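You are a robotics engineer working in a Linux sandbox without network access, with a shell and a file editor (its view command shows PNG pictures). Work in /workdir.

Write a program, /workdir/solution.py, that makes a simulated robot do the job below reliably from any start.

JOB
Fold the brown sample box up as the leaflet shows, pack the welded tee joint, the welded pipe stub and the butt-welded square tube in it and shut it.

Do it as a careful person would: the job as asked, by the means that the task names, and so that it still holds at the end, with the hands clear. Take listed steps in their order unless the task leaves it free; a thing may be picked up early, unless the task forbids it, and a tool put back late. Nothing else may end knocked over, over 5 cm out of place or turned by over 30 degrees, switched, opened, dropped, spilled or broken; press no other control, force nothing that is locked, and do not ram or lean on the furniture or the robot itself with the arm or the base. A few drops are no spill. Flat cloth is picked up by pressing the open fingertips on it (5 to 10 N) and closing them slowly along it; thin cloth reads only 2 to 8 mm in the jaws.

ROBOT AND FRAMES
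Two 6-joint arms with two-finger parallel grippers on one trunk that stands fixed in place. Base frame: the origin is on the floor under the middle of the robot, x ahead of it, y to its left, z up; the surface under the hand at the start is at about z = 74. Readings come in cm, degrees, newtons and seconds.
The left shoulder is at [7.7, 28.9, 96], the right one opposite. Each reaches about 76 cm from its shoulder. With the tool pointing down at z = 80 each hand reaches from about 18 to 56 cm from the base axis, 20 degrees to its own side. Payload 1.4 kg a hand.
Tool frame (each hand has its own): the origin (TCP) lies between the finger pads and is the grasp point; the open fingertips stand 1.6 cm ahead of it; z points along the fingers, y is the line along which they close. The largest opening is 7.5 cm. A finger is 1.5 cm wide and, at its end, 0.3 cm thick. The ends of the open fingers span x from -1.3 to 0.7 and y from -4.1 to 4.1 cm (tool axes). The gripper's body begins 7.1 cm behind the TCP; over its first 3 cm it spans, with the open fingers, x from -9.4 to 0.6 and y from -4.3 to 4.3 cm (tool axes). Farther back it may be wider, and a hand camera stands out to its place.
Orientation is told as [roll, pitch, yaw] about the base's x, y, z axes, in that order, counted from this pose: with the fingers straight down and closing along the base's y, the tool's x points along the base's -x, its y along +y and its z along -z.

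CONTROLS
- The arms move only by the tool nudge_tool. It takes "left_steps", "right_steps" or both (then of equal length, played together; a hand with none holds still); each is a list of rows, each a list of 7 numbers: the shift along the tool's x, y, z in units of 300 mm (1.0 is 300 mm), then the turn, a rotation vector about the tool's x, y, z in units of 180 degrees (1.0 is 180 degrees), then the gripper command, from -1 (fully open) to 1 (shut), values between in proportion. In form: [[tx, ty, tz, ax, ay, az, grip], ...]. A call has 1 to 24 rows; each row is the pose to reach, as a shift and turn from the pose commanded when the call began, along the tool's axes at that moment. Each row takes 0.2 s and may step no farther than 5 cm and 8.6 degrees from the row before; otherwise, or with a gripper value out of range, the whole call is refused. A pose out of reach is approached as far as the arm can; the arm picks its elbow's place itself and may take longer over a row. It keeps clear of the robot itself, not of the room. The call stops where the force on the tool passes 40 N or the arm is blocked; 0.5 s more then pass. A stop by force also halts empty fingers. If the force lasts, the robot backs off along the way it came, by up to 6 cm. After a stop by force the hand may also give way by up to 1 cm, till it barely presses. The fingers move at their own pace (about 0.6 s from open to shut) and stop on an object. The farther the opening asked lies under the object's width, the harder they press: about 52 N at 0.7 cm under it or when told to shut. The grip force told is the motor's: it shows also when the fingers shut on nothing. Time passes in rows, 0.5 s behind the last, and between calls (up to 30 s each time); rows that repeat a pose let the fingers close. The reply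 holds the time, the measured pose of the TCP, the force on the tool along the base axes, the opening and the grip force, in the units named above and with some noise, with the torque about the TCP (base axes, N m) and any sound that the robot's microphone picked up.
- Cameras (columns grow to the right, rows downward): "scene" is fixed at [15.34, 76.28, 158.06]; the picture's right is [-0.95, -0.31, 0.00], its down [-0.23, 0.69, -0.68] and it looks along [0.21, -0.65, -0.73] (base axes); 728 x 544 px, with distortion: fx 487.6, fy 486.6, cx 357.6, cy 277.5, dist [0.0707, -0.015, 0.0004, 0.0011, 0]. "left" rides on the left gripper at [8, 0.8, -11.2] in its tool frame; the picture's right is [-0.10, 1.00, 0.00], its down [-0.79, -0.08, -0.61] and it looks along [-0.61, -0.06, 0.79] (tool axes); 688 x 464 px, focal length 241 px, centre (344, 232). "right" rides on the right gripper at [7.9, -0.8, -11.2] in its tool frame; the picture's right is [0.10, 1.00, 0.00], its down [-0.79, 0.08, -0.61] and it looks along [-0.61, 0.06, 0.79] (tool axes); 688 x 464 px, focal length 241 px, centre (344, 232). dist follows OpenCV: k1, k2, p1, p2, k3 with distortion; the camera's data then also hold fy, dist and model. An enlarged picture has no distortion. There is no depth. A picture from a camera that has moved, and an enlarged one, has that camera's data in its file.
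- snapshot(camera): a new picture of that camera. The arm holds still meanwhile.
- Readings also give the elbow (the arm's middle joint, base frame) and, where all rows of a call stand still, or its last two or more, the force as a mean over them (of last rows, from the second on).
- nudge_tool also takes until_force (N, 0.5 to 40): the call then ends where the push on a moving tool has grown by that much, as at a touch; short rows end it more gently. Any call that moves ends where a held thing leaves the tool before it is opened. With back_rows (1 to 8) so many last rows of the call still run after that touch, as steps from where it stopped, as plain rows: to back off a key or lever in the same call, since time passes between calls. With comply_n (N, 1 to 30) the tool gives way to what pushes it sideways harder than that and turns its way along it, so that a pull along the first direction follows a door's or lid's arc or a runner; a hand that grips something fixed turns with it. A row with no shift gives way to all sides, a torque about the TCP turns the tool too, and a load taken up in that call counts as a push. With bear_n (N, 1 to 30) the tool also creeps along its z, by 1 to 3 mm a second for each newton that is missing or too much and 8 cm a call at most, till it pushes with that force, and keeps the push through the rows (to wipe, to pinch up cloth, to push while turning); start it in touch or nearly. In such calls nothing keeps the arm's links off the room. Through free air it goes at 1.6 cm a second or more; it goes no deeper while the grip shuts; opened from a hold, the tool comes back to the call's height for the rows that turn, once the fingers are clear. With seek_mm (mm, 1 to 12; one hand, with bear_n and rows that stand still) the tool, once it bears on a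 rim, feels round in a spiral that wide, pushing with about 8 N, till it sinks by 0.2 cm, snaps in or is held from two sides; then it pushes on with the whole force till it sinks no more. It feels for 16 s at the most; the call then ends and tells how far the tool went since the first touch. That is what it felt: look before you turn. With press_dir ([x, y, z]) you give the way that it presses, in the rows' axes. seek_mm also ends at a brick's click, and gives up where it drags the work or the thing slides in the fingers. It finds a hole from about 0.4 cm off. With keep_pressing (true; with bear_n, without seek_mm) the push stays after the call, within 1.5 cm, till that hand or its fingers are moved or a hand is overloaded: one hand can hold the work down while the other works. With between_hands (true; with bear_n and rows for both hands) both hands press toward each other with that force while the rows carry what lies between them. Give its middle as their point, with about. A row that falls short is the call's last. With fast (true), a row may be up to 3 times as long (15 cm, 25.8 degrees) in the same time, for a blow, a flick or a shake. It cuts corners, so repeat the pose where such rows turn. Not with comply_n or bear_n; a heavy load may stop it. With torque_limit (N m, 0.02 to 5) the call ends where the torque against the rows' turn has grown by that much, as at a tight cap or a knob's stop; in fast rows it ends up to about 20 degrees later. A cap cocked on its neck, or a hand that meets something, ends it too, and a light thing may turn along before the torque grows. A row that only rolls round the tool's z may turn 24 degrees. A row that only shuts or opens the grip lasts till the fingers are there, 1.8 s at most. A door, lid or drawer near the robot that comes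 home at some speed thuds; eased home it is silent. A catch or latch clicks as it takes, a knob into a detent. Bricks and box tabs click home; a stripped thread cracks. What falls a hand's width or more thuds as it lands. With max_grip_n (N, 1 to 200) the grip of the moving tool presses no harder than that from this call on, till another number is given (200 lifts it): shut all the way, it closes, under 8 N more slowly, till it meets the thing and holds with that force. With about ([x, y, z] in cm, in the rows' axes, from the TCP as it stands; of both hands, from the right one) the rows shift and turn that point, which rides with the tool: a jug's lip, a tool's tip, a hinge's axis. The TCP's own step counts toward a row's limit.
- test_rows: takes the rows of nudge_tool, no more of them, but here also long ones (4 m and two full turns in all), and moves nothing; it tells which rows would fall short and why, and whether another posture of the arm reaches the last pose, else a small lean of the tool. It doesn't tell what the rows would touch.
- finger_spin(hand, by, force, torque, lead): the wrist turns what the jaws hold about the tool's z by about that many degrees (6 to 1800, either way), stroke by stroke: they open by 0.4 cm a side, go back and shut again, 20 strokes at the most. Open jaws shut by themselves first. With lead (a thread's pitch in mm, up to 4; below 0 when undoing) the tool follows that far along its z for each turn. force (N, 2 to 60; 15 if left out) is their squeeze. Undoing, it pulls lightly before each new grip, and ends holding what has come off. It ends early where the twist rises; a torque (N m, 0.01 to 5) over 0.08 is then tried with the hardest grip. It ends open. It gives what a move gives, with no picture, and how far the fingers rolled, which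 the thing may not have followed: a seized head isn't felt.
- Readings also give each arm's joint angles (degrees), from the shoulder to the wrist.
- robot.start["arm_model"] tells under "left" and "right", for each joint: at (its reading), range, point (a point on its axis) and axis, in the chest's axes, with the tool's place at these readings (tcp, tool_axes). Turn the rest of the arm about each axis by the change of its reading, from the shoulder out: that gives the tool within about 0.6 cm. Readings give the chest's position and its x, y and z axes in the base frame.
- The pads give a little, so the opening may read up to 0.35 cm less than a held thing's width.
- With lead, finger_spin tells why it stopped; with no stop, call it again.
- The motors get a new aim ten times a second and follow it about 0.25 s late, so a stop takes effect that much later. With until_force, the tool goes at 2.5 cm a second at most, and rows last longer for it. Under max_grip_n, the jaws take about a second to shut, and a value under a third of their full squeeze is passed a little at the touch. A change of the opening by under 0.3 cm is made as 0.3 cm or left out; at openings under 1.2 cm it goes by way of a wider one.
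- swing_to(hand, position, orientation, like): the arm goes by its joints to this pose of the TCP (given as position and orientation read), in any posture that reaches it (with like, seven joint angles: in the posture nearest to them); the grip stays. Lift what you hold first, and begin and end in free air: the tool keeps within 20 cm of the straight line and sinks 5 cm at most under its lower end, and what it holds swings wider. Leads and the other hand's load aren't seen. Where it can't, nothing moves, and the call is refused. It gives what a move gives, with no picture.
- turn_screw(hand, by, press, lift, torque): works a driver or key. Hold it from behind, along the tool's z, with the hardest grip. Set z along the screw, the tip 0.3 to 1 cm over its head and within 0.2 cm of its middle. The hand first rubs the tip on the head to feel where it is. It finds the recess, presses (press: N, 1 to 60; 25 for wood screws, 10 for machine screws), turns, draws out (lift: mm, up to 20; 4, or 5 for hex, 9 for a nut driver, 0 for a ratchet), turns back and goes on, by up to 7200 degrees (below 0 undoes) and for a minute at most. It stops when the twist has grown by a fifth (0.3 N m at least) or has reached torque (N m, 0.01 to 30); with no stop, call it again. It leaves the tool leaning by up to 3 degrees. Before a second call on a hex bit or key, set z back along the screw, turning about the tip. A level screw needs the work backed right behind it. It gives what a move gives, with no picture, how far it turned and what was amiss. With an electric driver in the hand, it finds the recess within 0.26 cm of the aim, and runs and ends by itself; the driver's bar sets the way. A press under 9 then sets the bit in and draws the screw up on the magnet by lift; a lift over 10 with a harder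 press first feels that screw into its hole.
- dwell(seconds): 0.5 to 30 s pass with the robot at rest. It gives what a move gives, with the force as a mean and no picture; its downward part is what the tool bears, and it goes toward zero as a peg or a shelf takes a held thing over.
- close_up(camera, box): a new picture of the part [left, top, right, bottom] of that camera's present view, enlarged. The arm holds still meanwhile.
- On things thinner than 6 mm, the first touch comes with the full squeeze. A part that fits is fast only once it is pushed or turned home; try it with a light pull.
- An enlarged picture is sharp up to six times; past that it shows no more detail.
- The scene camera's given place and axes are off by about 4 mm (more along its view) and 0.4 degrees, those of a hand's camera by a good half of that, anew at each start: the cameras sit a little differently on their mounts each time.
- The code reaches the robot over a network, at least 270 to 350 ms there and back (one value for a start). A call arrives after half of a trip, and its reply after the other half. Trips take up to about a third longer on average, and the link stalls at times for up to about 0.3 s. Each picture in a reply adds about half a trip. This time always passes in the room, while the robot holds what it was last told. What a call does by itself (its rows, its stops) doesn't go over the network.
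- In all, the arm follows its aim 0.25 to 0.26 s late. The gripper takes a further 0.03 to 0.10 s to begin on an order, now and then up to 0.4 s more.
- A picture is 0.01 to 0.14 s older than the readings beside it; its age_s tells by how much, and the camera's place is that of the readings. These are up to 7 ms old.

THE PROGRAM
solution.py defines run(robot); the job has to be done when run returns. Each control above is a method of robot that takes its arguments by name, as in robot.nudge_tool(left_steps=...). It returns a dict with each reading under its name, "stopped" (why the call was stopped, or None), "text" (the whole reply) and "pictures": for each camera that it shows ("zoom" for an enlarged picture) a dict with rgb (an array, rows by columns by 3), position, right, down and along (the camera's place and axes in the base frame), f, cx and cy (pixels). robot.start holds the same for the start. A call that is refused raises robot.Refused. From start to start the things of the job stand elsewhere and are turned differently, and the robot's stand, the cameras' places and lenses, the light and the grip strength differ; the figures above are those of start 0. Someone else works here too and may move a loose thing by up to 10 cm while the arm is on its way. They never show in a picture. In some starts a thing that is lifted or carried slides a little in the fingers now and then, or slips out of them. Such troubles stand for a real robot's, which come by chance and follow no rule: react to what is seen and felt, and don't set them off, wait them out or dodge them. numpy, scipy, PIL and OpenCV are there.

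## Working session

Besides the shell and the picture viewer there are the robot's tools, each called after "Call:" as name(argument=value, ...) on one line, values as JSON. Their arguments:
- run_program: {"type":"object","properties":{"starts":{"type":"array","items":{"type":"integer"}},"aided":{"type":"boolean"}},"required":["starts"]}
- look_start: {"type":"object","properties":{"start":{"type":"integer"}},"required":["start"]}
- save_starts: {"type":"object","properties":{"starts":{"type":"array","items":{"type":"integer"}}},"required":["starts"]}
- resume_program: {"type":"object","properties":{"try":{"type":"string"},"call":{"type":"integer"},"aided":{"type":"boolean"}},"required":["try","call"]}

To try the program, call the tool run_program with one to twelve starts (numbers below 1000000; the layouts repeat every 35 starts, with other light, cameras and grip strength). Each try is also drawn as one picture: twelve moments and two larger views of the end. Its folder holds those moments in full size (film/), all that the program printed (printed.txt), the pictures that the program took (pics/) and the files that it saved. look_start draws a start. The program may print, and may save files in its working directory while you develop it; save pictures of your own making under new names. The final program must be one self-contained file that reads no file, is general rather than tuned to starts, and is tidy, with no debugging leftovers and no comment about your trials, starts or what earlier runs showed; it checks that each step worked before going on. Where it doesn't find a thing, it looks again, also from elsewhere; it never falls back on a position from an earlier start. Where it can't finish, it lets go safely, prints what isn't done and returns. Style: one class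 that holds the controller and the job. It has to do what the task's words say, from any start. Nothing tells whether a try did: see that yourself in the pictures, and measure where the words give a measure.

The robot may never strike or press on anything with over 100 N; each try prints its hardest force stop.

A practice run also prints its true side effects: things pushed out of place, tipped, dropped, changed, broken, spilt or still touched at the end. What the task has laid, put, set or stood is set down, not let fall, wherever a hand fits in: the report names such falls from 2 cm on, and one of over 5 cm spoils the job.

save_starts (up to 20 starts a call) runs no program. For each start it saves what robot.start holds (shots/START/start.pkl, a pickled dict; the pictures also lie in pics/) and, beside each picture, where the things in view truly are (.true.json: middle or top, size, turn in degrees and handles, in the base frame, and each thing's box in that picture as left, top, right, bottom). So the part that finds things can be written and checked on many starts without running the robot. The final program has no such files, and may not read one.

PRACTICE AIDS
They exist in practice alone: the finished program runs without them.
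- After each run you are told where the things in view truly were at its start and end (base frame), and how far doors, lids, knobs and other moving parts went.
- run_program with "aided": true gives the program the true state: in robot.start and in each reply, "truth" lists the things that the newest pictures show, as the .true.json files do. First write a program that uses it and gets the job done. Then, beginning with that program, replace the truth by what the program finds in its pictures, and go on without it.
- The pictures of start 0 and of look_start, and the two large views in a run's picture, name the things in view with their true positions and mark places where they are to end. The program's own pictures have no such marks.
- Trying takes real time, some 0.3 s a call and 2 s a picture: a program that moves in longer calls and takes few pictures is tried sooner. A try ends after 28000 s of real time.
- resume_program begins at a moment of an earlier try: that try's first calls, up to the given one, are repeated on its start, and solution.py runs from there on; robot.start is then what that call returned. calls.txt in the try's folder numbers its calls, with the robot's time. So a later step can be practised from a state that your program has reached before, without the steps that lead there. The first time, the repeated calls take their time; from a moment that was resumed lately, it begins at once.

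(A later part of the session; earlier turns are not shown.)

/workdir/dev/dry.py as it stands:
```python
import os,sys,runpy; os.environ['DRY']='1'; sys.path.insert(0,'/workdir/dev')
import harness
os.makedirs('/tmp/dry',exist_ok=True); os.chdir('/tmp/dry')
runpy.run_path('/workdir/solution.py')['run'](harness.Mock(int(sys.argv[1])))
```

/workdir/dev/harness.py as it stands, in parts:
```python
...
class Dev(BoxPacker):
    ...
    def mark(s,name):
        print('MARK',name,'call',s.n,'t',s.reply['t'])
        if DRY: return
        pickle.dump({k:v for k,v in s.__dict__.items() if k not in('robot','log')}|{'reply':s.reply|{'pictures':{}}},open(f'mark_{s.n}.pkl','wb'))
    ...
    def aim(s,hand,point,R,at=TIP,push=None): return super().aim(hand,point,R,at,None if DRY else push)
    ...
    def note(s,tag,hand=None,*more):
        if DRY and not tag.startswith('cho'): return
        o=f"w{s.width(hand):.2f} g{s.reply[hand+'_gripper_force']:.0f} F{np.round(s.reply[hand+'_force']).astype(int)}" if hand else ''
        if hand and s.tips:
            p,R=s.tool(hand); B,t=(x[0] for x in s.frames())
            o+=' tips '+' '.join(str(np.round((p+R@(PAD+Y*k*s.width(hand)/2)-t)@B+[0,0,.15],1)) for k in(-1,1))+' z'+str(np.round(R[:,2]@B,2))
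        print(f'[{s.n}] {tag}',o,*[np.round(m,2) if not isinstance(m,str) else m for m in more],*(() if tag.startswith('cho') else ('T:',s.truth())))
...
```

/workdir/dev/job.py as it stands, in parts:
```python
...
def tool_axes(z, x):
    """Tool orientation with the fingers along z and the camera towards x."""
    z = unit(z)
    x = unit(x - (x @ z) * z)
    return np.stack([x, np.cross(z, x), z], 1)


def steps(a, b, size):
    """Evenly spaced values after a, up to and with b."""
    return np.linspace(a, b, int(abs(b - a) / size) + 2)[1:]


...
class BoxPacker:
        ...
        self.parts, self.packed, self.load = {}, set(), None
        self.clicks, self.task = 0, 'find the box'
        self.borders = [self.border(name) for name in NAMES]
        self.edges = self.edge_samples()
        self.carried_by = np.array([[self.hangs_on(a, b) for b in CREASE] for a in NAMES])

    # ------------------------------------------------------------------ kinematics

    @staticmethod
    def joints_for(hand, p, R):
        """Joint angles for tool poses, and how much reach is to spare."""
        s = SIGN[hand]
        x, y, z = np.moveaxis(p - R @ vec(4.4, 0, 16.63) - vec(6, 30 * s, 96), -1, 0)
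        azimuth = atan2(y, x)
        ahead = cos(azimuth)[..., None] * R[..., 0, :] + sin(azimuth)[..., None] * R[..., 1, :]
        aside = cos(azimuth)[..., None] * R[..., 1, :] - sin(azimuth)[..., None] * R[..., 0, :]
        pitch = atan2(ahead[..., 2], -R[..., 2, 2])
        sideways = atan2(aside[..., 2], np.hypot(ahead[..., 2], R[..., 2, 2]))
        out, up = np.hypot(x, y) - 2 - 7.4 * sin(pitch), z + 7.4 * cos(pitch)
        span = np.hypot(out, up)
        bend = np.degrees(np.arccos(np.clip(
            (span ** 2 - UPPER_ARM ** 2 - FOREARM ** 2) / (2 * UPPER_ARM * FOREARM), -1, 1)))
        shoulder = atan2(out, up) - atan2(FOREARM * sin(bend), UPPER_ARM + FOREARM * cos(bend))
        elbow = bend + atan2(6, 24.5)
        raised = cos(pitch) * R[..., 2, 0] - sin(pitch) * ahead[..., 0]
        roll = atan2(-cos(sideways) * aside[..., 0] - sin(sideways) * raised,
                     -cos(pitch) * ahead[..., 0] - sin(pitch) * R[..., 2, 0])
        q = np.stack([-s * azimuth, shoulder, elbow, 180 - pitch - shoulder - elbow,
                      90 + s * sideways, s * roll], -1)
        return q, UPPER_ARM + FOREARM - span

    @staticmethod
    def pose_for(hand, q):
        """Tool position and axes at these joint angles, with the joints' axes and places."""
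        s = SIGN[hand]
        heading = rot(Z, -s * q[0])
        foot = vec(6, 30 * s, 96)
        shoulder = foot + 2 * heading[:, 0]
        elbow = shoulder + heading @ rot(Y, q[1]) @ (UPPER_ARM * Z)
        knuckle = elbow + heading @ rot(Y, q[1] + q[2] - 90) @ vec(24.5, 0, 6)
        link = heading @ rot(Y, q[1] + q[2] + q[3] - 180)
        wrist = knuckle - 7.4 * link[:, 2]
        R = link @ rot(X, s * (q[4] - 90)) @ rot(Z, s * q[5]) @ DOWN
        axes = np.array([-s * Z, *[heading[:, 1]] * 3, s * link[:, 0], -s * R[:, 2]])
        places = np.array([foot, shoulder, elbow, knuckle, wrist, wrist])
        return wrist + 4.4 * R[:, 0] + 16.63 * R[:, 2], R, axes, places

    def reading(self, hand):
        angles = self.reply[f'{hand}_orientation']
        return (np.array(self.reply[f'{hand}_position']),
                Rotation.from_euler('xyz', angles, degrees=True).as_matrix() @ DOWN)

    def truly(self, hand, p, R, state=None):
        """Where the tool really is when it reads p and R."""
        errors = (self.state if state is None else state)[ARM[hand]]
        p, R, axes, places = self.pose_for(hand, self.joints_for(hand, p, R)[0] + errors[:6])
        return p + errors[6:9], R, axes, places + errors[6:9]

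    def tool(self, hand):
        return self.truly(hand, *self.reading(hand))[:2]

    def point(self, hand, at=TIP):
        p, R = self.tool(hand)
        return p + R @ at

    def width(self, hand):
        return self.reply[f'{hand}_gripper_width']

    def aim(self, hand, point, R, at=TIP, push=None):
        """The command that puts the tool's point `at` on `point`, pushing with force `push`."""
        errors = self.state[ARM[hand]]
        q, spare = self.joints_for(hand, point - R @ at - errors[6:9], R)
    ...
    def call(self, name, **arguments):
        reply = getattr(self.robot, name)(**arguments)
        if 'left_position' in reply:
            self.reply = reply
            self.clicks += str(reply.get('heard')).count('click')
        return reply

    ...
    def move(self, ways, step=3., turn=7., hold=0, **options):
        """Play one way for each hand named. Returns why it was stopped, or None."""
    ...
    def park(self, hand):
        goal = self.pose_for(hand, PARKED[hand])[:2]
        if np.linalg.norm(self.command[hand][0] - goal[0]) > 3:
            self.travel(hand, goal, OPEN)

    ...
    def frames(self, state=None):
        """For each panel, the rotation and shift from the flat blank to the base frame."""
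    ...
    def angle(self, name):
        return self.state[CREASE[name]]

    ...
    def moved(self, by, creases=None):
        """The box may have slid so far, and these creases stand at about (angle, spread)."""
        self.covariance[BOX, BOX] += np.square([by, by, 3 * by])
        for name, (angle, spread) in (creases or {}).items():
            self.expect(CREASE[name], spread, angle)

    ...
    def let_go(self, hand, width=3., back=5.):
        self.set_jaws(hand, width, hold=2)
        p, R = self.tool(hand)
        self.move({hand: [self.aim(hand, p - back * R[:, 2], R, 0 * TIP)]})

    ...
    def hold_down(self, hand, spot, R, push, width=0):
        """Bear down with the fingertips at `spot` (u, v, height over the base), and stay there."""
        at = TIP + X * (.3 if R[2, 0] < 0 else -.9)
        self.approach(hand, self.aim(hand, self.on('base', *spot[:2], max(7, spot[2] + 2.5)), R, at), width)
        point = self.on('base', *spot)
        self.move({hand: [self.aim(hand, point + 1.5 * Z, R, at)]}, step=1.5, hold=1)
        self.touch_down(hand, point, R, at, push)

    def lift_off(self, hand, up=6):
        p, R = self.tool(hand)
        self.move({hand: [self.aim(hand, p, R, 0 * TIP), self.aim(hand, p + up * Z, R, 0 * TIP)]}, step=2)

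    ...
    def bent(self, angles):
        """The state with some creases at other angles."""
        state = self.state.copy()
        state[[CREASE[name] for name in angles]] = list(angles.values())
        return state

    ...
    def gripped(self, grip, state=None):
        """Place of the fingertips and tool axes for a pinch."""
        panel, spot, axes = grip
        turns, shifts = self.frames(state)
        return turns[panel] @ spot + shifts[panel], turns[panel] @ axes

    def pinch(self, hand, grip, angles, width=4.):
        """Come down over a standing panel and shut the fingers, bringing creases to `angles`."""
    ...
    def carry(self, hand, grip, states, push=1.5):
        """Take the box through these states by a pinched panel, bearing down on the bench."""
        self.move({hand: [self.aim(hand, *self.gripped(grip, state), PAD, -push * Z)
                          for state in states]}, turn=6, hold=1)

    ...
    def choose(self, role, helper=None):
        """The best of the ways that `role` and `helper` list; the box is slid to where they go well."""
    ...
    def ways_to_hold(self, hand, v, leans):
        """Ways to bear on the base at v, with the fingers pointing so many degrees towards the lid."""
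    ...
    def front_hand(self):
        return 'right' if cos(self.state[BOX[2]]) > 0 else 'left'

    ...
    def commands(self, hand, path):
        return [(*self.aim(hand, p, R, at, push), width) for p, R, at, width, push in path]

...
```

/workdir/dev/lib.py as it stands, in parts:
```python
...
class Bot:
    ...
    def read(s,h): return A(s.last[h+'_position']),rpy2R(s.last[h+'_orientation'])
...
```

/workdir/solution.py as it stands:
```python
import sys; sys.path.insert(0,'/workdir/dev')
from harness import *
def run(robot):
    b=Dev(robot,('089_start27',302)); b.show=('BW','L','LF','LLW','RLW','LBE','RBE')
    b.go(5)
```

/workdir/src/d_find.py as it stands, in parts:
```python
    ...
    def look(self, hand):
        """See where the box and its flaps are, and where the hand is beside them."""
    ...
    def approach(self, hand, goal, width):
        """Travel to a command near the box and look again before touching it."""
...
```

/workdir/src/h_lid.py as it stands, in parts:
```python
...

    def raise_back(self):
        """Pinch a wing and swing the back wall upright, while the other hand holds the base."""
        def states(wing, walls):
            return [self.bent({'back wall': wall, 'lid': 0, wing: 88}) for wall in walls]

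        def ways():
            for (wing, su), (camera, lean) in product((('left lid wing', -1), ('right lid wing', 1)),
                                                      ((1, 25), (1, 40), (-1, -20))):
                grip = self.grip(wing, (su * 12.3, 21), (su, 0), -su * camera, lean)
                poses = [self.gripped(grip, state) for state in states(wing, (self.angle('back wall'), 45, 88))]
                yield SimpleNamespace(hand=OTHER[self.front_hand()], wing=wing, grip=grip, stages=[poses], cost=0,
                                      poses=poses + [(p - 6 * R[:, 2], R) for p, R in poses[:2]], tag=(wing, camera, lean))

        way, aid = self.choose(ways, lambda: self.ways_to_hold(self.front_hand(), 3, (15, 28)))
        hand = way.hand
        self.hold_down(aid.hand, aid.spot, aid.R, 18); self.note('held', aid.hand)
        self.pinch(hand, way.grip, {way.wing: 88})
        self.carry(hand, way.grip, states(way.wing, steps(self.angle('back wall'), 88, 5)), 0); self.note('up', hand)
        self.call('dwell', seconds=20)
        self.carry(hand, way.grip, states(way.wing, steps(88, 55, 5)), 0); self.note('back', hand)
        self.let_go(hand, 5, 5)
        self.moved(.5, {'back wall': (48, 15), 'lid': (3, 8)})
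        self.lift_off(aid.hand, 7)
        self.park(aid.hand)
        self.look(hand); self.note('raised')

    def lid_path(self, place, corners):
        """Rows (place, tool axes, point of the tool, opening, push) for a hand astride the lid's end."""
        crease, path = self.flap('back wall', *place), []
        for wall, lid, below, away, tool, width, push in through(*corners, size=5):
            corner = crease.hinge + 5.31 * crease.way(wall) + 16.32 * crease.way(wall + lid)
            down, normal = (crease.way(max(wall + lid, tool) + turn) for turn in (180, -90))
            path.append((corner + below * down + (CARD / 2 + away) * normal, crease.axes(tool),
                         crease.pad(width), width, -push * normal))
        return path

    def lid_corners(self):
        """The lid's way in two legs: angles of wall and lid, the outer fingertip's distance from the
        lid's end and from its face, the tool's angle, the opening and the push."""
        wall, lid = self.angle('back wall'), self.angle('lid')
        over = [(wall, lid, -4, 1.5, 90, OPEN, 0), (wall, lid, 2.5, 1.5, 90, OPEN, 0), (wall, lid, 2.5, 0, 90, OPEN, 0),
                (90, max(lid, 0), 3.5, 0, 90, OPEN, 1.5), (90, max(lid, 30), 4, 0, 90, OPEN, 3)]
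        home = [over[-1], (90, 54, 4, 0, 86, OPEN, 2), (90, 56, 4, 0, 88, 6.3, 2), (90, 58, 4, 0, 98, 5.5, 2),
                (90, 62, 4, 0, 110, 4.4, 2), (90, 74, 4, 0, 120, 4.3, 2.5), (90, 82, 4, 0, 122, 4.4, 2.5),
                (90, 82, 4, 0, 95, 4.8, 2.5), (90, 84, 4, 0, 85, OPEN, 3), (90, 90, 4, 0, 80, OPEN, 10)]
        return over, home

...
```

```bash
cd /workdir; python3 - <<'E'
s=open('src/h_lid.py').read()
a=s.index('    def raise_back'); b=s.index('    def lid_path')
new='''    def raise_back(self):
        """Lift the lid by a wing and push it upright from behind, while the other hand holds the base."""
        def states(wing, walls):
            return [self.bent({'back wall': wall, 'lid': 0, wing: 88}) for wall in walls]

        def ways():
            for (wing, su), (camera, lean), top, end in product((('left lid wing', -1), ('right lid wing', 1)),
                                                                ((1, 10), (1, 30), (-1, -20)), (62, 50), (-1, 1)):
                grip = self.grip(wing, (su * 12.3, 21), (su, 0), -su * camera, lean)
                lift = [self.gripped(grip, state) for state in states(wing, (0, top / 2, top))]
                lift += [(p - 6 * R[:, 2], R) for p, R in lift[:2]]
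                push = self.poses(self.lid_path((0, end), self.lid_corners(32, 0)[:4])[::-3])
                yield SimpleNamespace(hand=OTHER[self.front_hand()], wing=wing, grip=grip, top=top, place=(0, end),
                                      poses=lift + push, stages=[lift + push[:1]], cost=(62 - top) / 10,
                                      tag=(wing, camera, lean, top, end))

        way, aid = self.choose(ways, lambda: self.ways_to_hold(self.front_hand(), 3, (15, 28)))
        hand = way.hand
        self.hold_down(aid.hand, aid.spot, aid.R, 18); self.note('held', aid.hand)
        if self.angle('back wall') < 22:
            self.pinch(hand, way.grip, {way.wing: 88})
            self.carry(hand, way.grip, states(way.wing, steps(self.angle('back wall'), way.top, 5)), 0); self.note('up', hand)
            self.call('dwell', seconds=20)
            self.carry(hand, way.grip, states(way.wing, steps(way.top, 36, 5)), 0); self.note('back', hand)
            self.let_go(hand, 5, 6)
            self.moved(.5, {'back wall': (34, 12), 'lid': (3, 8)})
            self.look(hand); self.note('lifted')
        if self.angle('back wall') >= 22:
            self.push_lid(hand, way.place, 4)
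            self.call('dwell', seconds=20); self.note('upright', hand)
            lid = self.angle('lid')
            self.follow_lid(hand, way.place, [(89, lid, 3.5, 0, 90, OPEN, 0), (45, lid, 3, .5, 90, OPEN, 0),
                                              (45, lid, -7, .5, 90, OPEN, 0)])
            self.moved(.5, {'back wall': (53, 12), 'lid': (lid, 8)})
        self.lift_off(aid.hand, 7)
        self.park(aid.hand)
        self.look(hand); self.note('raised')

'''
s=s[:a]+new+s[b:]
a=s.index('    def lid_corners')
new='''    @staticmethod
    def lid_corners(wall, lid):
        """The lid's way: angles of wall and lid, the outer fingertip's distance from the lid's end
        and from its face, the tool's angle, the opening and the push."""
        return [(wall, lid, -4, 1.5, 90, OPEN, 0), (wall, lid, 2.5, 1.5, 90, OPEN, 0), (wall, lid, 2.5, 0, 90, OPEN, 0),
                (89, max(lid, 0), 3.5, 0, 90, OPEN, 1.5), (90, max(lid, 30), 4, 0, 90, OPEN, 3),
                (90, 54, 4, 0, 86, OPEN, 2), (90, 56, 4, 0, 88, 6.3, 2), (90, 58, 4, 0, 98, 5.5, 2),
                (90, 62, 4, 0, 110, 4.4, 2), (90, 74, 4, 0, 120, 4.3, 2.5), (90, 82, 4, 0, 122, 4.4, 2.5),
                (90, 82, 4, 0, 95, 4.8, 2.5), (90, 84, 4, 0, 85, OPEN, 3), (90, 90, 4, 0, 80, OPEN, 10)]

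    def follow_lid(self, hand, place, corners):
        for a, b in zip(corners, corners[1:]):
            self.move({hand: self.commands(hand, self.lid_path(place, [a, b]))}, step=1.5); self.note('lid', hand)

    def push_lid(self, hand, place, legs):
        """Get a finger behind the lid's end, and go the first legs of the lid's way."""
        def corners():
            return self.lid_corners(self.angle('back wall'), self.angle('lid'))

        self.approach(hand, self.commands(hand, self.lid_path(place, corners()))[0][:2], OPEN)
        self.follow_lid(hand, place, corners()[:legs])
        return corners()[legs - 1:]

    def shut_lid(self):
        """Swing the lid over with one finger behind it, while the other finger tucks its flap in.

        At first the other hand stands on the bench before the box, so that it cannot slide."""
        def ways():
            corners = self.lid_corners(self.angle('back wall'), self.angle('lid'))
            for place in product((-3, 0, 3), (-1, 1)):
                over, home = (self.poses(self.lid_path(place, leg)[::-3]) for leg in (corners[:5], corners[4:]))
                yield SimpleNamespace(hand=OTHER[self.front_hand()], place=place, cost=abs(place[0]) / 6,
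                                      poses=over + home, stages=[over], tag=place)

        def aids():
            base = self.frames()[0][0]
            R = tool_axes(base @ vec(0, tan(33), -1), -base @ Y)
            for u in (-2, 0, 2):
                poses = [(self.on('base', u, v, height), R) for v, height in ((-10.7, 0), (-10.7, 8), (-20, 4))]
                yield SimpleNamespace(hand=self.front_hand(), spot=(u, -10.7, -CARD / 2), R=R, poses=poses,
                                      stages=[poses[:1]], cost=abs(u) / 4, tag=u)

        way, aid = self.choose(ways, aids)
        hand = way.hand
        self.hold_down(aid.hand, aid.spot, aid.R, 10, OPEN); self.note('held', aid.hand); self.tips = True
        rest = self.push_lid(hand, way.place, 5)
        self.lift_off(aid.hand, 1)
        self.move({aid.hand: [self.aim(aid.hand, *aid.poses[2], PAD)]})
        self.moved(1, {'back wall': (88, 3), 'lid': (rest[0][1], 10)})
        self.look(aid.hand); self.note('looked'); self.mark('over')
        self.follow_lid(hand, way.place, rest)
        self.lift_off(hand, 8)
        self.call('dwell', seconds=10)
        self.moved(.7, {'back wall': (88, 10), 'lid': (85, 15), 'lid flap': (88, 3)})
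        self.look(aid.hand); self.note('end')
'''
s=s[:a]+new
open('src/h_lid.py','w').write(s)
E
python3 dev/dry.py 27 | tail -25; cat src/d_find.py
```

```text
[302] choose  8.36 [32.48 13.75 -6.93]
[302] chose  left ('right lid wing', -1.5, 1, 146) None 8.36
[327] choose  6.32 [32.48 13.75 -6.93]
[327] chose  left ('left lid wing', -1.5, -1, 120) None 6.32
MARK wingslid call 360 t 862.0
[360] choose  9.0 [32.48 13.75 -6.93]
[360] chose  left ('lid flap', 0, -1, 120) None 9.0
MARK flaplid call 384 t 862.0
[384] choose  4.82 [32.48 13.75 -6.93]
[384] chose  left ('left lid wing', -1, -20, 50, -1) (-1, -20, 28) 4.82
MARK wallback call 416 t 862.0
[416] choose  6.0 [32.48 13.75 -6.93]
[416] chose  right (-1, 24) None 6.0
[433] choose  5.93 [32.48 13.75 -6.93]
[433] chose  right (-1, 24) None 5.93
[448] choose  7.5 [32.48 13.75 -6.93]
[448] chose  right (-1, 12) None 7.5
MARK samplesthe call 463 t 862.0
[463] choose  7.14 [32.48 13.75 -6.93]
[463] chose  left (0, -1) 0 7.14
MARK over call 481 t 862.0
WARN call 486 gap -1.6 joint 7 plat 5.0
WARN call 487 gap -2.3 joint 7 plat 4.7
WARN call 488 gap -1.2 joint 12 plat 4.8
MARK lidthe call 494 t 862.0
    # ------------------------------------------------------------------ looking

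    def find_fingertips(self, view):
        """Correct the hand camera's mount by where the fingertips show in its picture."""
        hand = view['name']
        depth = np.linspace(.15, 2, 8)
        ridge = np.c_[.45 + 0 * depth, .3 + .23 * depth, 1.6 - depth]
        end = np.c_[np.linspace(.3, -.8, 8), np.zeros(8), np.full(8, 1.6)]
        cap = np.c_[np.full(4, .5), np.linspace(.05, .25, 4), np.full(4, 1.55)]
        shifts = np.stack(np.meshgrid(*[np.arange(-13, 13.1, .5)] * 2), -1).reshape(-1, 2)
        for side in (-1, 1):
            cam = self.camera(view)
            p, R = cam['tool']
            lines = [p + (line + Y * self.width(hand) / 2) * [1, side, 1] @ R.T
                     for line in (ridge, end, cap)]
            lines = [self.project(cam, line) for line in lines]
            middle = np.vstack(lines[:2]).mean(0)
            normals = [unit((line[-1] - line[0])[::-1] * [1, -1]) for line in lines]
            normals = np.vstack([[n * np.sign(n @ (line.mean(0) - middle))] * len(line)
                                 for n, line in zip(normals, lines)])
            pixels = np.vstack(lines) + shifts[:, None]
            contrast = (self.sample(cam['light'], pixels + normals)
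                        - self.sample(cam['light'], pixels - normals))
            best = np.argmax(np.minimum(contrast, .3 + .3 * contrast).sum(1))
            if np.percentile(contrast[best], 20) < .12:
                continue
            tips = np.tile(p + R @ vec(.5, side * self.width(hand) / 2, 1.6), (2, 1))
            slopes = self.slopes(cam, self.frames(), np.zeros((2, 6)), tips, np.eye(2))
            J = np.zeros((2, STATES))
            J[:, ARM[hand][9:]] = slopes[:, ARM[hand][9:]]
            gain = self.covariance @ J.T @ np.linalg.inv(J @ self.covariance @ J.T + .5 * np.eye(2))
            self.state = self.state + gain @ shifts[best]
            self.covariance = self.covariance - gain @ J @ self.covariance

    def top_view(self, cam, image, z=TABLE):
        """The image laid on the bench, one pixel to a cm, with PLAN_CORNER at index (0, 0)."""
        x, y = np.meshgrid(*map(np.arange, PLAN_SIZE), indexing='ij')
        points = np.stack([x, y, 0 * x], -1) + vec(*PLAN_CORNER, z)
        local = (points - cam['eye']) @ cam['axes']
        pixels = self.project(cam, points)
        seen = ((local[..., 2] > .5 * np.linalg.norm(local, axis=-1)) & (pixels > 0).all(-1)
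                & (pixels < image.shape[::-1]).all(-1))
        return seen * self.sample(image, np.nan_to_num(pixels))

    def silhouette(self, cam, yaw):
        """The bench that the box would hide from a camera, as a plan centred on the box."""
        state, eye, shape = self.state.copy(), cam['eye'], np.zeros((81, 81), np.uint8)
        state[BOX[2]] = yaw
        for (corners, _, _), R, t in zip(self.borders, *self.frames(state)):
            ring = corners @ R[:, :2].T + t
            ring = eye + (ring - eye) * (eye[2] - TABLE) / np.maximum(eye[2] - ring[:, 2:], 4)
            cv2.fillPoly(shape, [np.int32(16 * (ring[:, 1::-1] - state[BOX][1::-1] + 40))], 1, shift=4)
        return np.float32(1.5 * shape - .5 * cv2.dilate(shape, np.ones((7, 7))))

    def search(self, views, turn):
        """Try the box's shape at every place on the bench, turned by up to `turn` either way."""
        cams, votes = [self.camera(view) for view in views], []
        for cam in cams:
            card = (abs(cam['tone']) < .15) & (cam['light'] > 4.4)
            plan = self.top_view(cam, (card - 2. * (cam['tone'] < -.8)) * cam['clear'])
            votes.append(cv2.copyMakeBorder(np.float32(plan), *[40] * 4, cv2.BORDER_CONSTANT))
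        best = (-np.inf,)
        for yaw in self.state[BOX[2]] + np.arange(-turn, turn, 3):
            scores = sum(cv2.matchTemplate(plan, self.silhouette(cam, yaw), cv2.TM_CCORR)
                         for cam, plan in zip(cams, votes))
            _, score, _, (j, i) = cv2.minMaxLoc(scores)
            best = max(best, (score, i + PLAN_CORNER[0], j + PLAN_CORNER[1], yaw))
        self.expect(BOX, [1.5, 1.5, 4], best[1:])

    def absorb(self, view, samples):
        """Fit the model to a picture, and keep the result if the picture bears it out."""
        state, covariance, matches, tries = self.fit(view, self.state, self.covariance, samples)
        good = matches >= max(6, .5 * tries)
        if good:
            self.state, self.covariance = state, covariance
        return matches * good

    def find_blank(self, views):
        self.search(views, 180)
        return sum(self.absorb(view, self.edges) > 40 for view in views) >= 2

    def support(self, cams, state, samples):
        """How well the pictures show these edges where the state puts them."""
        frames, total = self.frames(state), 0.
        for cam in cams:
            _, pixels, normals, thick, on_card = self.visible_edges(cam, frames, samples)
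            if len(pixels):
                score = self.evidence(cam, pixels, normals, thick, on_card, np.arange(-2, 2.1, .5)[None], True)
                total += (np.minimum(score.max(1) / .2, 1) - np.where(on_card, .25, .4)).sum()
        return total

    def scan(self, cams, spreads, samples):
        """Try some creases at all the angles that they may have. Returns the best, and how well they show."""
        expected, spread = vec(*map(self.angle, spreads)), vec(*spreads.values())
        grid = np.stack(np.meshgrid(*[np.arange(max(-6, a - 3 * s), min(150, a + 3 * s), 1 + len(spreads))
                                      for a, s in zip(expected, spread)]), -1)
        scores = np.apply_along_axis(
            lambda angles: self.support(cams, self.bent(dict(zip(spreads, angles))), samples), -1, grid)
        scores = gaussian_filter(scores, .7) - 1.5 * (((grid - expected) / spread) ** 2).sum(-1)
        return grid[np.unravel_index(scores.argmax(), scores.shape)], scores.max()

    def track(self, views):
        """Bring the model up to date: first the box's place, then each crease that has moved."""
        spread = {name: np.sqrt(self.covariance[i, i]) for name, i in CREASE.items()}
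        doubtful = [name for name in CREASE if spread[name] > 3.5]

        def carried(names):
            return self.carried_by[self.edges[:, 0].astype(int)][:, np.isin(NAMES[1:], names)].any(1)

        renewed = carried(doubtful)
        matches = [self.absorb(view, self.edges[~renewed]) for view in views]
        cams = [self.camera(view) for view in views]
        for name in CREASE:
            group = {other: spread[other] for other in doubtful if name in (other, PANELS[other][0])}
            group = group if name in group and len(group) < 3 else {name: spread[name]} if name in group else {}
            doubtful = [other for other in doubtful if other not in group]
            own = carried([name]) & ~carried(doubtful)
            suspect = (self.angle(name) > 10 and .05 < spread[name] <= 3.5 and sum(matches) > 50
                       and self.support(cams, self.state, self.edges[own]) < 0)
            if group or suspect:
                angles, shown = self.scan(cams, group or {name: 12}, self.edges[own])
                if group or shown > 5:
                    self.expect([CREASE[other] for other in group or [name]], 3, angles)
                    renewed |= own
        return [count + self.absorb(view, self.edges[renewed]) for count, view in zip(matches, views)]

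    def look(self, hand):
        """See where the box and its flaps are, and where the hand is beside them."""
        self.covariance[ARM[hand][:9], ARM[hand][:9]] += np.square([.05] * 3 + [.2] * 3 + [.08] * 3)
        views = [self.close_up(self.corners()), self.snapshot(hand)]
        before = self.state.copy(), self.covariance.copy()
        if sum(self.track(views)) < 50:
            self.state, self.covariance = before
            views = [self.snapshot('scene'), views[1]]
            self.search(views, 45)
            if sum(self.track(views)) < 50:
                raise Trouble('the box is not seen')


    def approach(self, hand, goal, width):
        """Travel to a command near the box and look again before touching it."""
        self.travel(hand, goal, width)
        before = self.state[BOX]
        self.look(hand)
        if np.linalg.norm((self.state[BOX] - before) * [1, 1, .3]) > 3:
            raise Trouble('the box is not where it was')
```

```bash
cd /workdir; python3 - <<'E'
s=open('src/h_lid.py').read()
s=s.replace("""self.look(aid.hand); self.note('looked'); self.mark('over')
""","""self.look(aid.hand); self.note('looked'); self.mark('over')
        self.park(aid.hand)
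""").replace("""        self.look(aid.hand); self.note('end')""","""        self.look(hand); self.note('end')""")
open('src/h_lid.py','w').write(s)
E
python3 dev/dry.py 27 | grep WARN
```

```text
(no output)
```

Call:
resume_program(try="089_start27", call=302, aided=true)

```text
start 27: the program ran to its end; ended at 2193 s after 430 calls; force stops 0; side effects: none; picture: runs/090_start27/film.png
truly, at the start (base frame, cm): brown sample box middle [42.6, 14.8, 74.1], turned 8.0 degrees; welded tee joint middle [27.0, -19.1, 75.3], turned 24.0 degrees; brown sample box inside top [42.5, 15.0, 74.3], turned 8.0 degrees; welded pipe stub middle [38.2, -19.8, 75.3], turned 172.0 degrees; butt-welded square tube middle [48.7, -13.4, 75.2], turned 116.0 degrees; brown sample box inner wall middle [44.8, -2.3, 74.1], turned to -0.0 degrees (shut 90.0, open 0.0); brown sample box left front ear middle [31.4, 2.0, 74.1], turned to -0.0 degrees (shut 90.0, open 0.0); brown sample box wall top middle [44.4, 0.7, 74.1], turned to -0.0 degrees (shut 90.0, open 0.0); brown sample box left side middle [29.9, 13.2, 74.1], turned to 0.0 degrees (shut 90.0, open 0.0); brown sample box front wall middle [44.1, 3.6, 74.1], turned to -0.0 degrees (shut 90.0, open 0.0); brown sample box left back ear middle [28.4, 24.3, 74.1], turned to 0.0 degrees (shut 90.0, open 0.0); brown sample box back wall middle [41.1, 26.1, 74.1], turned to -0.0 degrees (shut 90.0, open 0.0); brown sample box right front ear middle [56.7, 5.4, 74.1], turned to -0.0 degrees (shut 90.0, open 0.0); brown sample box left lid wing middle [27.9, 35.6, 74.1], turned to 0.0 degrees (shut 90.0, open 0.0); brown sample box right side middle [55.3, 16.5, 74.1], turned to 0.0 degrees (shut 90.0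, open 0.0); brown sample box lid middle [39.6, 36.8, 74.1], turned to 0.0 degrees (shut 90.0, open 0.0)
truly, at the end (base frame, cm): brown sample box middle [29.1, 16.0, 74.1], turned -21.0 degrees; welded tee joint middle [35.3, -33.5, 75.3], turned 0.0 degrees; brown sample box inside top [29.2, 16.1, 74.3], turned -21.0 degrees; welded pipe stub middle [38.2, -19.8, 75.3], turned 172.0 degrees; butt-welded square tube middle [43.9, -30.5, 75.2], turned -180.0 degrees; brown sample box left lid wing middle [27.7, 39.6, 79.5], turned to 88.5 degrees (shut 90.0, open 0.0); brown sample box left back ear middle [25.3, 26.3, 76.8], turned to 90.9 degrees (shut 90.0, open 0.0); brown sample box lid middle [36.9, 36.3, 77.4], turned to -1.9 degrees (shut 90.0, open 0.0); brown sample box back wall middle [33.1, 26.5, 74.9], turned to 15.3 degrees (shut 90.0, open 0.0); brown sample box lid flap middle [39.8, 43.9, 81.5], turned to 69.9 degrees (shut 90.0, open 0.0); brown sample box left side middle [19.6, 19.6, 76.8], turned to 89.2 degrees (shut 90.0, open 0.0); brown sample box right back ear middle [39.0, 21.3, 76.8], turned to 86.4 degrees (shut 90.0, open 0.0); brown sample box right lid wing middle [46.1, 32.6, 79.5], turned to 82.9 degrees (shut 90.0, open 0.0); brown sample box wall top middle [26.2, 8.2, 79.5], turned to 89.3 degrees (shut 90.0, open 0.0); brown sample box inner wall middle [26.3, 8.5, 76.9], turned to 89.9 degrees (shut 90.0, open 0.0); brown sample box right side middle [38.7, 12.3, 76.8], turned to 89.2 degrees (shut 90.0, open 0.0)
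truly, parts that move: brown sample box inner wall turns from 90 (shut) to 0 (open) degrees: -0 at the start, -0 to 111.1 on the way, 89.9 at the end; brown sample box left front ear turns from 90 (shut) to 0 (open) degrees: -0 at the start, -0 to 89.6 on the way, 89.6 at the end; brown sample box wall top turns from 90 (shut) to 0 (open) degrees: -0 at the start, -0 to 96.8 on the way, 89.3 at the end; brown sample box left side turns from 90 (shut) to 0 (open) degrees: 0 at the start, 0 to 90.2 on the way, 89.2 at the end; brown sample box front wall turns from 90 (shut) to 0 (open) degrees: -0 at the start, -0 to 90.5 on the way, 89.5 at the end; brown sample box left back ear turns from 90 (shut) to 0 (open) degrees: 0 at the start, 0 to 92 on the way, 90.9 at the end; brown sample box back wall turns from 90 (shut) to 0 (open) degrees: -0 at the start, -0.6 to 49.6 on the way, 15.3 at the end; brown sample box right front ear turns from 90 (shut) to 0 (open) degrees: -0 at the start, -0 to 89.6 on the way, 89.6 at the end
  20.3   6.1] [-10.2  20.3   6.1] z[ 0.01 -0.11 -0.99] T: BW=15 L=-2 LF=70 LBE=91 LLW=89 RBE=86 RLW=83 |29.2,15.9,-21
[672] up w0.21 g52 F[ 0  1 -2] tips [-9.8 15.  11.7] [-10.   15.   11.7] z[ 0.02  0.51 -0.86] T: BW=46 L=3 LF=70 LBE=91 LLW=88 RBE=86 RLW=83 |29.2,15.9,-21
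[674] back w0.21 g52 F[-2 -1 -1] tips [-9.8 17.4 10.1] [-10.   17.4  10.1] z[ 0.01  0.29 -0.96] T: BW=35 LF=70 LBE=91 LLW=89 RBE=86 RLW=83 |29.2,15.9,-21
[678] lifted  T: BW=16 L=-2 LF=70 LBE=91 LLW=89 RBE=86 RLW=83 |29.2,15.9,-21
[683] raised  T: BW=16 L=-2 LF=70 LBE=91 LLW=89 RBE=86 RLW=83 |29.2,15.9,-21
[683] choose  4.82 [ 28.91  16.18 -21.11]
[683] chose  left ('left lid wing', -1, -20, 50, -1) (-1, -20, 28) 4.82
[691] held w0.00 g30 F[-3 -4 15] tips [-4.3  2.7  0.1] [-4.3  2.7  0.1] z[-0.29  0.43 -0.85] T: BW=16 L=-2 LF=70 LBE=91 LLW=89 RBE=86 RLW=83 |29.2,16.0,-21
[696] pinched w0.21 g52 F[0 0 0] tips [-9.9 20.   6.1] [-10.1  20.    6.1] z[ 0.01 -0.1  -1.  ] T: BW=16 L=-2 LF=70 LBE=91 LLW=88 RBE=86 RLW=83 |29.2,16.0,-21
[697] up w0.21 g51 F[ 0  1 -4] tips [-9.8 14.8 11.7] [-10.   14.8  11.7] z[ 0.02  0.5  -0.86] T: BW=49 LF=70 LBE=91 LLW=88 RBE=86 RLW=83 |29.2,16.0,-21
[699] back w0.21 g52 F[ 3  0 -1] tips [-9.8 17.3 10. ] [-10.   17.3  10. ] z[ 0.01  0.28 -0.96] T: BW=37 L=-2 LF=70 LBE=91 LLW=89 RBE=86 RLW=83 |29.2,16.0,-21
[703] lifted  T: BW=15 L=-2 LF=70 LBE=91 LLW=89 RBE=86 RLW=83 |29.2,16.0,-21
[707] raised  T: BW=15 L=-2 LF=70 LBE=91 LLW=89 RBE=86 RLW=83 |29.2,16.0,-21
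[707] choose  4.82 [ 28.91  16.23 -21.12]
[707] chose  left ('left lid wing', -1, -20, 50, -1) (-1, -20, 28) 4.82
WARN call 715 gap 19.5 joint 42 plat 1.0
[715] held w0.00 g39 F[-2 -1 13] tips [-4.5  2.8  0.1] [-4.5  2.8  0.1] z[-0.29  0.44 -0.85] T: BW=15 L=-2 LF=70 LBE=91 LLW=89 RBE=86 RLW=83 |29.2,16.0,-21
[720] pinched w0.21 g52 F[2 1 1] tips [-10.   20.2   6.1] [-10.2  20.2   6.1] z[ 0.01 -0.11 -0.99] T: BW=16 L=-3 LF=70 LBE=91 LLW=89 RBE=86 RLW=83 |29.2,16.0,-21
[721] up w0.21 g52 F[ 1  1 -3] tips [-9.8 14.8 11.7] [-10.   14.8  11.7] z[ 0.02  0.5  -0.86] T: BW=48 L=2 LF=70 LBE=91 LLW=88 RBE=86 RLW=83 |29.2,16.0,-21
[723] back w0.21 g53 F[-2 -2 -3] tips [-9.9 17.3 10.1] [-10.1  17.3  10.1] z[ 0.01  0.28 -0.96] T: BW=36 LF=70 LBE=91 LLW=88 RBE=86 RLW=83 |29.2,16.0,-21
[727] lifted  T: BW=15 L=-2 LF=70 LBE=91 LLW=88 RBE=86 RLW=83 |29.1,16.0,-21
WARN call 728 gap 4.6 joint 42 plat 1.0
[732] raised  T: BW=15 L=-2 LF=70 LBE=91 LLW=88 RBE=86 RLW=83 |29.1,16.0,-21
NOT DONE raise the back wall no attempt worked
```

```bash
cd /workdir; sed 's/ tips .*z\[[^]]*\]//' runs/090_start27/printed.txt | cut -c1-170 | head -90
```

```text
[302] choose  8.36 [32.48 13.75 -6.93]
[302] chose  left ('right lid wing', -1.5, 1, 146) None 8.36
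[311] closed w5.55 g8 F[ 6 -2 19] T: LBE=92 RBE=87 |32.7,13.4,-7
[312] rolled w3.95 g0 F[ 4 -1  8] T: LBE=92 RBE=87 RLW=7 |32.4,13.4,-6
[315] broken  T: LBE=92 RBE=87 RLW=7 |32.3,13.4,-6
[320] closed w5.42 g15 F[ 7 -2 20] T: LBE=92 RBE=87 RLW=7 |32.3,13.4,-6
[321] rolled w4.20 g0 F[4 0 8] T: LBE=92 RBE=87 RLW=16 |31.5,13.3,-4
[324] broken  T: LBE=92 RBE=87 RLW=16 |31.5,13.4,-3
[329] grabbed w0.47 g16 F[2 0 5] 1.25 T: LBE=92 RBE=87 RLW=74 |30.9,13.1,-2
[331] top w0.29 g6 F[-2 -1  4] T: LBE=92 RBE=87 RLW=144 |31.0,13.2,-3
[336] swung  T: LBE=92 RBE=87 RLW=83 |31.0,13.2,-3
[336] choose  8.36 [30.86 13.6  -2.88]
[336] chose  left ('right lid wing', -1.5, 1, 146) None 8.36
[341] pinched w0.21 g52 F[0 0 0] T: LBE=92 RBE=87 RLW=85 |30.6,13.4,-3
[343] top w0.21 g52 F[-1  0  4] T: LBE=92 RBE=87 RLW=144 |29.9,13.7,-4
[348] swung  T: LBE=92 RBE=87 RLW=83 |29.9,13.7,-4
[348] choose  8.36 [29.8  14.11 -3.85]
[348] chose  left ('right lid wing', -1.5, 1, 146) None 8.36
[353] pinched w0.21 g52 F[3 0 0] T: LBE=92 RBE=87 RLW=85 |29.5,13.8,-4
[355] top w0.21 g52 F[ 0 -1  5] T: LBE=92 RBE=87 RLW=144 |28.8,14.2,-5
[360] swung  T: LBE=92 RBE=87 RLW=83 |29.0,14.1,-5
[360] choose  8.36 [28.87 14.49 -4.82]
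[360] chose  left ('right lid wing', -1.5, 1, 146) None 8.36
[365] pinched w0.21 g52 F[1 0 0] T: LBE=92 RBE=87 RLW=85 |28.6,14.1,-5
[367] top w0.21 g52 F[0 0 6] T: LBE=92 RBE=87 RLW=144 |27.9,14.5,-6
[372] swung  T: LBE=92 RBE=87 RLW=83 |27.9,14.4,-6
[372] choose  8.36 [27.8  14.83 -5.63]
[372] chose  left ('right lid wing', -1.5, 1, 146) None 8.36
[377] pinched w0.21 g52 F[ 0 -1  1] T: LBE=92 RBE=87 RLW=85 |27.6,14.5,-6
[379] top w0.21 g52 F[-1  0  6] T: LBE=92 RBE=87 RLW=145 |27.1,14.8,-7
[384] swung  T: LBE=92 RBE=87 RLW=84 |27.2,14.8,-6
[384] choose  8.34 [27.09 15.13 -6.32]
[384] chose  left ('right lid wing', -1.5, 1, 146) None 8.34
[389] pinched w0.21 g52 F[2 1 1] T: LBE=92 RBE=87 RLW=84 |26.9,14.8,-6
[391] top w0.21 g51 F[-1 -2  4] T: LBE=92 RBE=86 RLW=144 |26.3,15.2,-8
[396] swung  T: LBE=92 RBE=86 RLW=83 |26.4,15.2,-7
[396] choose  3.27 [ 30.  16. -21.]
[402] pinched w0.25 g52 F[-2  1  1] T: LBE=92 RBE=86 RLW=83 |26.0,15.3,-8
[407] slid  T: LBE=92 RBE=86 RLW=83 |29.4,15.8,-21
[407] choose  7.12 [ 29.24  16.19 -20.73]
[407] chose  left ('left lid wing', -1.5, -1, 120) None 7.12
[416] closed w4.67 g13 F[-2  2 15] T: LBE=92 RBE=86 RLW=83 |29.3,16.0,-20
[417] rolled w4.07 g0 F[0 2 7] T: LBE=92 LLW=12 RBE=86 RLW=83 |29.4,16.0,-20
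[420] broken  T: LBE=92 LLW=12 RBE=86 RLW=83 |29.4,16.0,-20
[425] closed w4.50 g8 F[-1  4 13] T: LBE=92 LLW=12 RBE=86 RLW=83 |29.3,16.1,-20
[426] rolled w4.07 g7 F[-4  1  8] T: LBE=92 LLW=49 RBE=86 RLW=83 |29.3,16.1,-20
[429] broken  T: LBE=92 LLW=21 RBE=86 RLW=83 |29.3,16.1,-20
[434] grabbed w0.21 g52 F[0 0 1] 1.52 T: LBE=92 LLW=87 RBE=86 RLW=83 |28.5,16.3,-20
[436] top w0.21 g52 F[-2  0  2] T: LBE=92 LLW=120 RBE=86 RLW=83 |28.9,16.1,-20
[441] swung  T: LBE=92 LLW=66 RBE=86 RLW=83 |28.7,16.1,-20
[448] over w1.43 g0 F[-2  0 18] T: LBE=92 LLW=160 RBE=86 RLW=83 |28.6,16.2,-20
[451] pressed  T: LBE=92 LLW=96 RBE=86 RLW=83 |28.6,16.2,-20
MARK wingslid call 451 t 1375.1
[451] choose  9.0 [ 28.52  16.49 -19.67]
[451] chose  left ('lid flap', 0, -1, 120) None 9.0
[459] closed w5.51 g14 F[ 6  5 20] T: LBE=92 LLW=96 RBE=86 RLW=83 |28.7,16.3,-20
[460] rolled w4.26 g0 F[6 2 7] T: LF=16 LBE=91 LLW=96 RBE=86 RLW=83 |28.5,15.9,-20
[463] broken  T: LF=16 LBE=91 LLW=96 RBE=86 RLW=83 |28.5,15.8,-19
[468] grabbed w0.25 g21 F[3 1 5] 1.31 T: LF=85 LBE=91 LLW=96 RBE=86 RLW=83 |28.2,16.1,-20
[470] top w0.23 g21 F[1 0 2] T: LF=120 LBE=91 LLW=96 RBE=86 RLW=83 |28.1,16.1,-20
[475] swung  T: LF=70 LBE=91 LLW=96 RBE=86 RLW=83 |28.1,15.9,-20
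MARK flaplid call 475 t 1431.2
[475] choose  1.51 [ 30.  16. -21.]
[480] pinched w0.25 g52 F[-1  2  1] T: LF=70 LBE=91 LLW=96 RBE=86 RLW=83 |27.7,16.1,-20
[485] slid  T: LF=70 LBE=91 LLW=96 RBE=86 RLW=83 |29.3,15.8,-21
[485] choose  4.82 [ 29.15  16.14 -21.18]
[485] chose  left ('left lid wing', -1, -20, 50, -1) (-1, -20, 28) 4.82
[494] held w0.00 g40 F[-2 -1 12] T: LF=70 LBE=91 LLW=96 RBE=86 RLW=83 |29.3,15.8,-21
[499] pinched w0.21 g52 F[1 0 0] T: LF=70 LBE=91 LLW=89 RBE=86 RLW=83 |29.3,15.8,-21
[500] up w0.21 g52 F[-3  2 -5] T: BW=50 LF=70 LBE=91 LLW=88 RBE=86 RLW=83 |29.3,15.8,-21
[502] back w0.21 g52 F[-1 -1 -3] T: BW=38 L=-2 LF=70 LBE=91 LLW=89 RBE=86 RLW=83 |29.3,15.8,-21
[506] look [161, 68] [ 0.3 -0.1 -0.5] BW-3 L+3 LF-4 LLW+9 RBE+3 BAD
[506] lifted  T: BW=15 L=-2 LF=70 LBE=91 LLW=89 RBE=86 RLW=83 |29.3,15.8,-21
[511] raised  T: BW=15 L=-2 LF=70 LBE=91 LLW=89 RBE=86 RLW=83 |29.3,15.8,-21
[511] choose  4.82 [ 28.98  16.13 -21.12]
[511] chose  left ('left lid wing', -1, -20, 50, -1) (-1, -20, 28) 4.82
[519] held w0.00 g39 F[ 0 -1 13] T: BW=15 L=-2 LF=70 LBE=91 LLW=89 RBE=86 RLW=83 |29.3,15.8,-21
[524] pinched w0.21 g52 F[-1  0  0] T: BW=15 L=-2 LF=70 LBE=91 LLW=89 RBE=86 RLW=83 |29.3,15.8,-21
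[525] up w0.21 g51 F[ 3 -1 -3] T: BW=48 L=2 LF=70 LBE=91 LLW=89 RBE=86 RLW=83 |29.3,15.8,-21
[527] back w0.21 g52 F[ 0 -1 -2] T: BW=37 LF=70 LBE=91 LLW=89 RBE=86 RLW=83 |29.2,15.8,-21
[531] lifted  T: BW=15 L=-2 LF=70 LBE=91 LLW=89 RBE=86 RLW=83 |29.2,15.8,-21
[536] raised  T: BW=15 L=-2 LF=70 LBE=91 LLW=89 RBE=86 RLW=83 |29.2,15.8,-21
[536] choose  4.82 [ 28.97  16.12 -21.25]
[536] chose  left ('left lid wing', -1, -20, 50, -1) (-1, -20, 28) 4.82
[544] held w0.00 g36 F[ 2  2 13] T: BW=15 L=-2 LF=70 LBE=91 LLW=89 RBE=86 RLW=83 |29.2,15.8,-21
[549] pinched w0.21 g52 F[0 0 0] T: BW=15 L=-2 LF=70 LBE=91 LLW=89 RBE=86 RLW=83 |29.2,15.8,-21
[550] up w0.21 g52 F[-1  1 -5] T: BW=49 LF=70 LBE=91 LLW=89 RBE=86 RLW=83 |29.2,15.8,-21
[552] back w0.21 g52 F[ 0 -1 -2] T: BW=37 L=-2 LF=70 LBE=91 LLW=89 RBE=86 RLW=83 |29.2,15.8,-21
[556] lifted  T: BW=15 L=-2 LF=70 LBE=91 LLW=89 RBE=86 RLW=83 |29.2,15.8,-21
[561] raised  T: BW=15 L=-2 LF=70 LBE=91 LLW=89 RBE=86 RLW=83 |29.2,15.9,-21
```

```bash
cd /workdir; ls -l --time-style=full-iso runs/090_start27/view_3[01]*.pkl runs/090_start27/view_73*.pkl runs/090_start27/printed.txt solution.py| cut -c24-; ls -l --time-style=full-iso runs/084_start27/view_0[01]*.pkl runs/084_start27/view_2[3-9]*.pkl| cut -c24-; du -sh runs; df -h /workdir | tail -1
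```

```text
t   14911 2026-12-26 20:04:20.134572471 +0000 runs/090_start27/printed.txt
t 3015269 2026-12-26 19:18:50.278742000 +0000 runs/090_start27/view_306.pkl
t 3015603 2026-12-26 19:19:19.823925322 +0000 runs/090_start27/view_315.pkl
t 3015985 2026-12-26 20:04:19.784965733 +0000 runs/090_start27/view_732.pkl
t     181 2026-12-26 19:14:23.578446081 +0000 solution.py
t 3015398 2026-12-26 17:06:39.332105889 +0000 runs/084_start27/view_234.pkl
t 3015624 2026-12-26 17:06:58.870913894 +0000 runs/084_start27/view_237.pkl
t 3015450 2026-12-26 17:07:27.345293200 +0000 runs/084_start27/view_244.pkl
t 3015402 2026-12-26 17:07:52.312248148 +0000 runs/084_start27/view_249.pkl
t 3015419 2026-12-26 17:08:16.428422547 +0000 runs/084_start27/view_255.pkl
t 3015425 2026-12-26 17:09:07.121802466 +0000 runs/084_start27/view_268.pkl
1.9G	runs
/dev/vda        252G  3.5G   78G   5% /ls: cannot access 'runs/084_start27/view_0[01]*.pkl': No such file or directory
```

```bash
cd /workdir; head -c 600 runs/090_start27/calls.txt; echo; sed -n 303,340p runs/090_start27/calls.txt | cut -c1-100; python3 - <<'E'
import os,glob,re,numpy as np
for run in ('090_start27','084_start27'):
    L=open(f'runs/{run}/calls.txt').read().split('\n')
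    V=sorted(glob.glob(f'runs/{run}/view_*.pkl'))
    print(run,len(V),L[5])
    P=sorted(glob.glob(f'runs/{run}/pics/*.png')); print(len(P),P[:3],[round(os.path.getmtime(p)-os.path.getmtime(P[0])) for p in P[:40]])
E
uptime; ps aux --sort=-%cpu | head -5
```

```text
1 6.4 s nudge_tool
2 8.2 s nudge_tool
3 10.9 s nudge_tool
4 11.3 s snapshot
5 11.9 s snapshot
6 12.5 s snapshot
7 13.2 s close_up
8 17.5 s nudge_tool
9 17.9 s snapshot
10 19.8 s nudge_tool
11 21.1 s nudge_tool
12 22.7 s nudge_tool
13 24.8 s nudge_tool
14 28.9 s nudge_tool
15 30.1 s nudge_tool
16 31.5 s nudge_tool
17 33.6 s nudge_tool
18 34.9 s nudge_tool
19 36.6 s nudge_tool
20 38.1 s nudge_tool
21 41.1 s nudge_tool
22 41.5 s snapshot
23 43.3 s nudge_tool
24 44.6 s nudge_tool
25 46.3 s nudge_tool
26 48.4 s nudge_tool
27 51.0 s nudge_tool
28 52.3 s nudge_tool
29 53.6 s nudge_tool
30 55.8 s nudg
303 868.5 s nudge_tool
304 873.0 s nudge_tool
305 873.4 s close_up
306 874.0 s snapshot
307 876.8 s nudge_tool
308 878.0 s nudge_tool
309 879.9 s nudge_tool
310 882.3 s nudge_tool
311 884.8 s nudge_tool
312 887.5 s nudge_tool
313 889.6 s nudge_tool
314 890.0 s close_up
315 890.6 s snapshot
316 893.2 s nudge_tool
317 894.5 s nudge_tool
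318 896.4 s nudge_tool
319 898.7 s nudge_tool
320 901.2 s nudge_tool
321 903.9 s nudge_tool
322 906.0 s nudge_tool
323 906.4 s close_up
324 907.0 s snapshot
325 909.7 s nudge_tool
326 911.0 s nudge_tool
327 913.0 s nudge_tool
328 915.1 s nudge_tool
329 920.0 s nudge_tool
330 924.3 s nudge_tool
331 955.1 s dwell
332 959.6 s nudge_tool
333 961.6 s nudge_tool
334 962.8 s nudge_tool
335 963.2 s close_up
336 963.8 s snapshot
337 966.6 s nudge_tool
338 967.0 s close_up
339 967.6 s snapshot
340 970.1 s nudge_tool
090_start27 66 6 12.5 s snapshot
133 ['runs/090_start27/pics/351_right.png', 'runs/090_start27/pics/355_zoom.png', 'runs/090_start27/pics/356_left.png'] [0, 0, 0, 0, 0, 0, 0, 0, 0, 0, 0, 0, 0, 0, 0, 0, 0, 0, 0, 0, 0, 0, 0, 0, 0, 0, 0, 0, 0, 0, 0, 0, 0, 0, 0, 0, 0, 0, 0, 0]
084_start27 47 6 12.5 s snapshot
102 ['runs/084_start27/pics/000_left.png', 'runs/084_start27/pics/000_right.png', 'runs/084_start27/pics/000_scene.png'] [0, 0, 0, 0, 0, 0, 0, 0, 0, 0, 0, 0, 0, 0, 0, 0, 0, 0, 0, 0, 0, 0, 0, 0, 0, 0, 0, 0, 0, 0, 0, 0, 0, 0, 0, 0, 0, 0, 0, 0]
 20:07:32 up 12:18,  0 users,  load average: 0.09, 0.06, 0.01
USER       PID %CPU %MEM    VSZ   RSS TTY      STAT START   TIME COMMAND
root         1  0.2  0.3  66060 13908 ?        S<Ll 07:48   1:58 /process_api --firecracker-init --addr 0.0.0.0:2024 --max-ws-buffer-size 32768 --block-local-connections --log-vsock-port 5002 --control-vsock-port 5001 --listen-vsock-port 2024 --tcp-readiness-only --auth-required
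root      9856  0.1  0.0      0     0 ?        I    20:02   0:00 [kdamond.0]
root      9867  0.1  0.0      0     0 ?        I    20:05   0:00 [kworker/1:1-events]
```

```bash
cd /workdir; cat > dev/timing.py <<'E'
import os,glob,sys,numpy as np
for run in sys.argv[1:]:
    C=[l.split() for l in open(f'runs/{run}/calls.txt') if l[0].isdigit()]
    t=np.array([0]+[float(c[1]) for c in C]); kind=['']+[c[3] for c in C]; dt=np.diff(t,prepend=0)
    V=sorted((int(p[-7:-4]),os.path.getmtime(p)) for p in glob.glob(f'runs/{run}/view_*.pkl'))
    A=[];b=[]
    for (i,ti),(j,tj) in zip(V,V[1:]):
        r=range(i+1,j+1)
        A.append([sum(dt[k] for k in r if kind[k]=='nudge_tool'),sum(dt[k] for k in r if kind[k]=='dwell'),sum(kind[k] in('snapshot','close_up') for k in r),sum(kind[k]=='nudge_tool' for k in r)]); b.append(tj-ti)
    A=np.array(A);b=np.array(b); from scipy.optimize import nnls
    x=nnls(A,b)[0]; print(run,'per move s, dwell s, picture, call',x.round(2),'totals',A.sum(0).round(),(A.sum(0)*x).round(),round(b.sum()))
E
python3 dev/timing.py 090_start27 084_start27 087_start27
```

```text
090_start27 per move s, dwell s, picture, call [0.29 2.6  4.42 2.82] totals [816. 438. 130. 277.] [ 234. 1140.  575.  781.] 2730
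084_start27 per move s, dwell s, picture, call [0.85 2.49 3.96 1.6 ] totals [924. 244.  91. 358.] [787. 609. 361. 572.] 2331
087_start27 per move s, dwell s, picture, call [0.65 0.   0.84 3.9 ] totals [143.   0.  10.  66.] [ 94.   0.   8. 257.] 359
```

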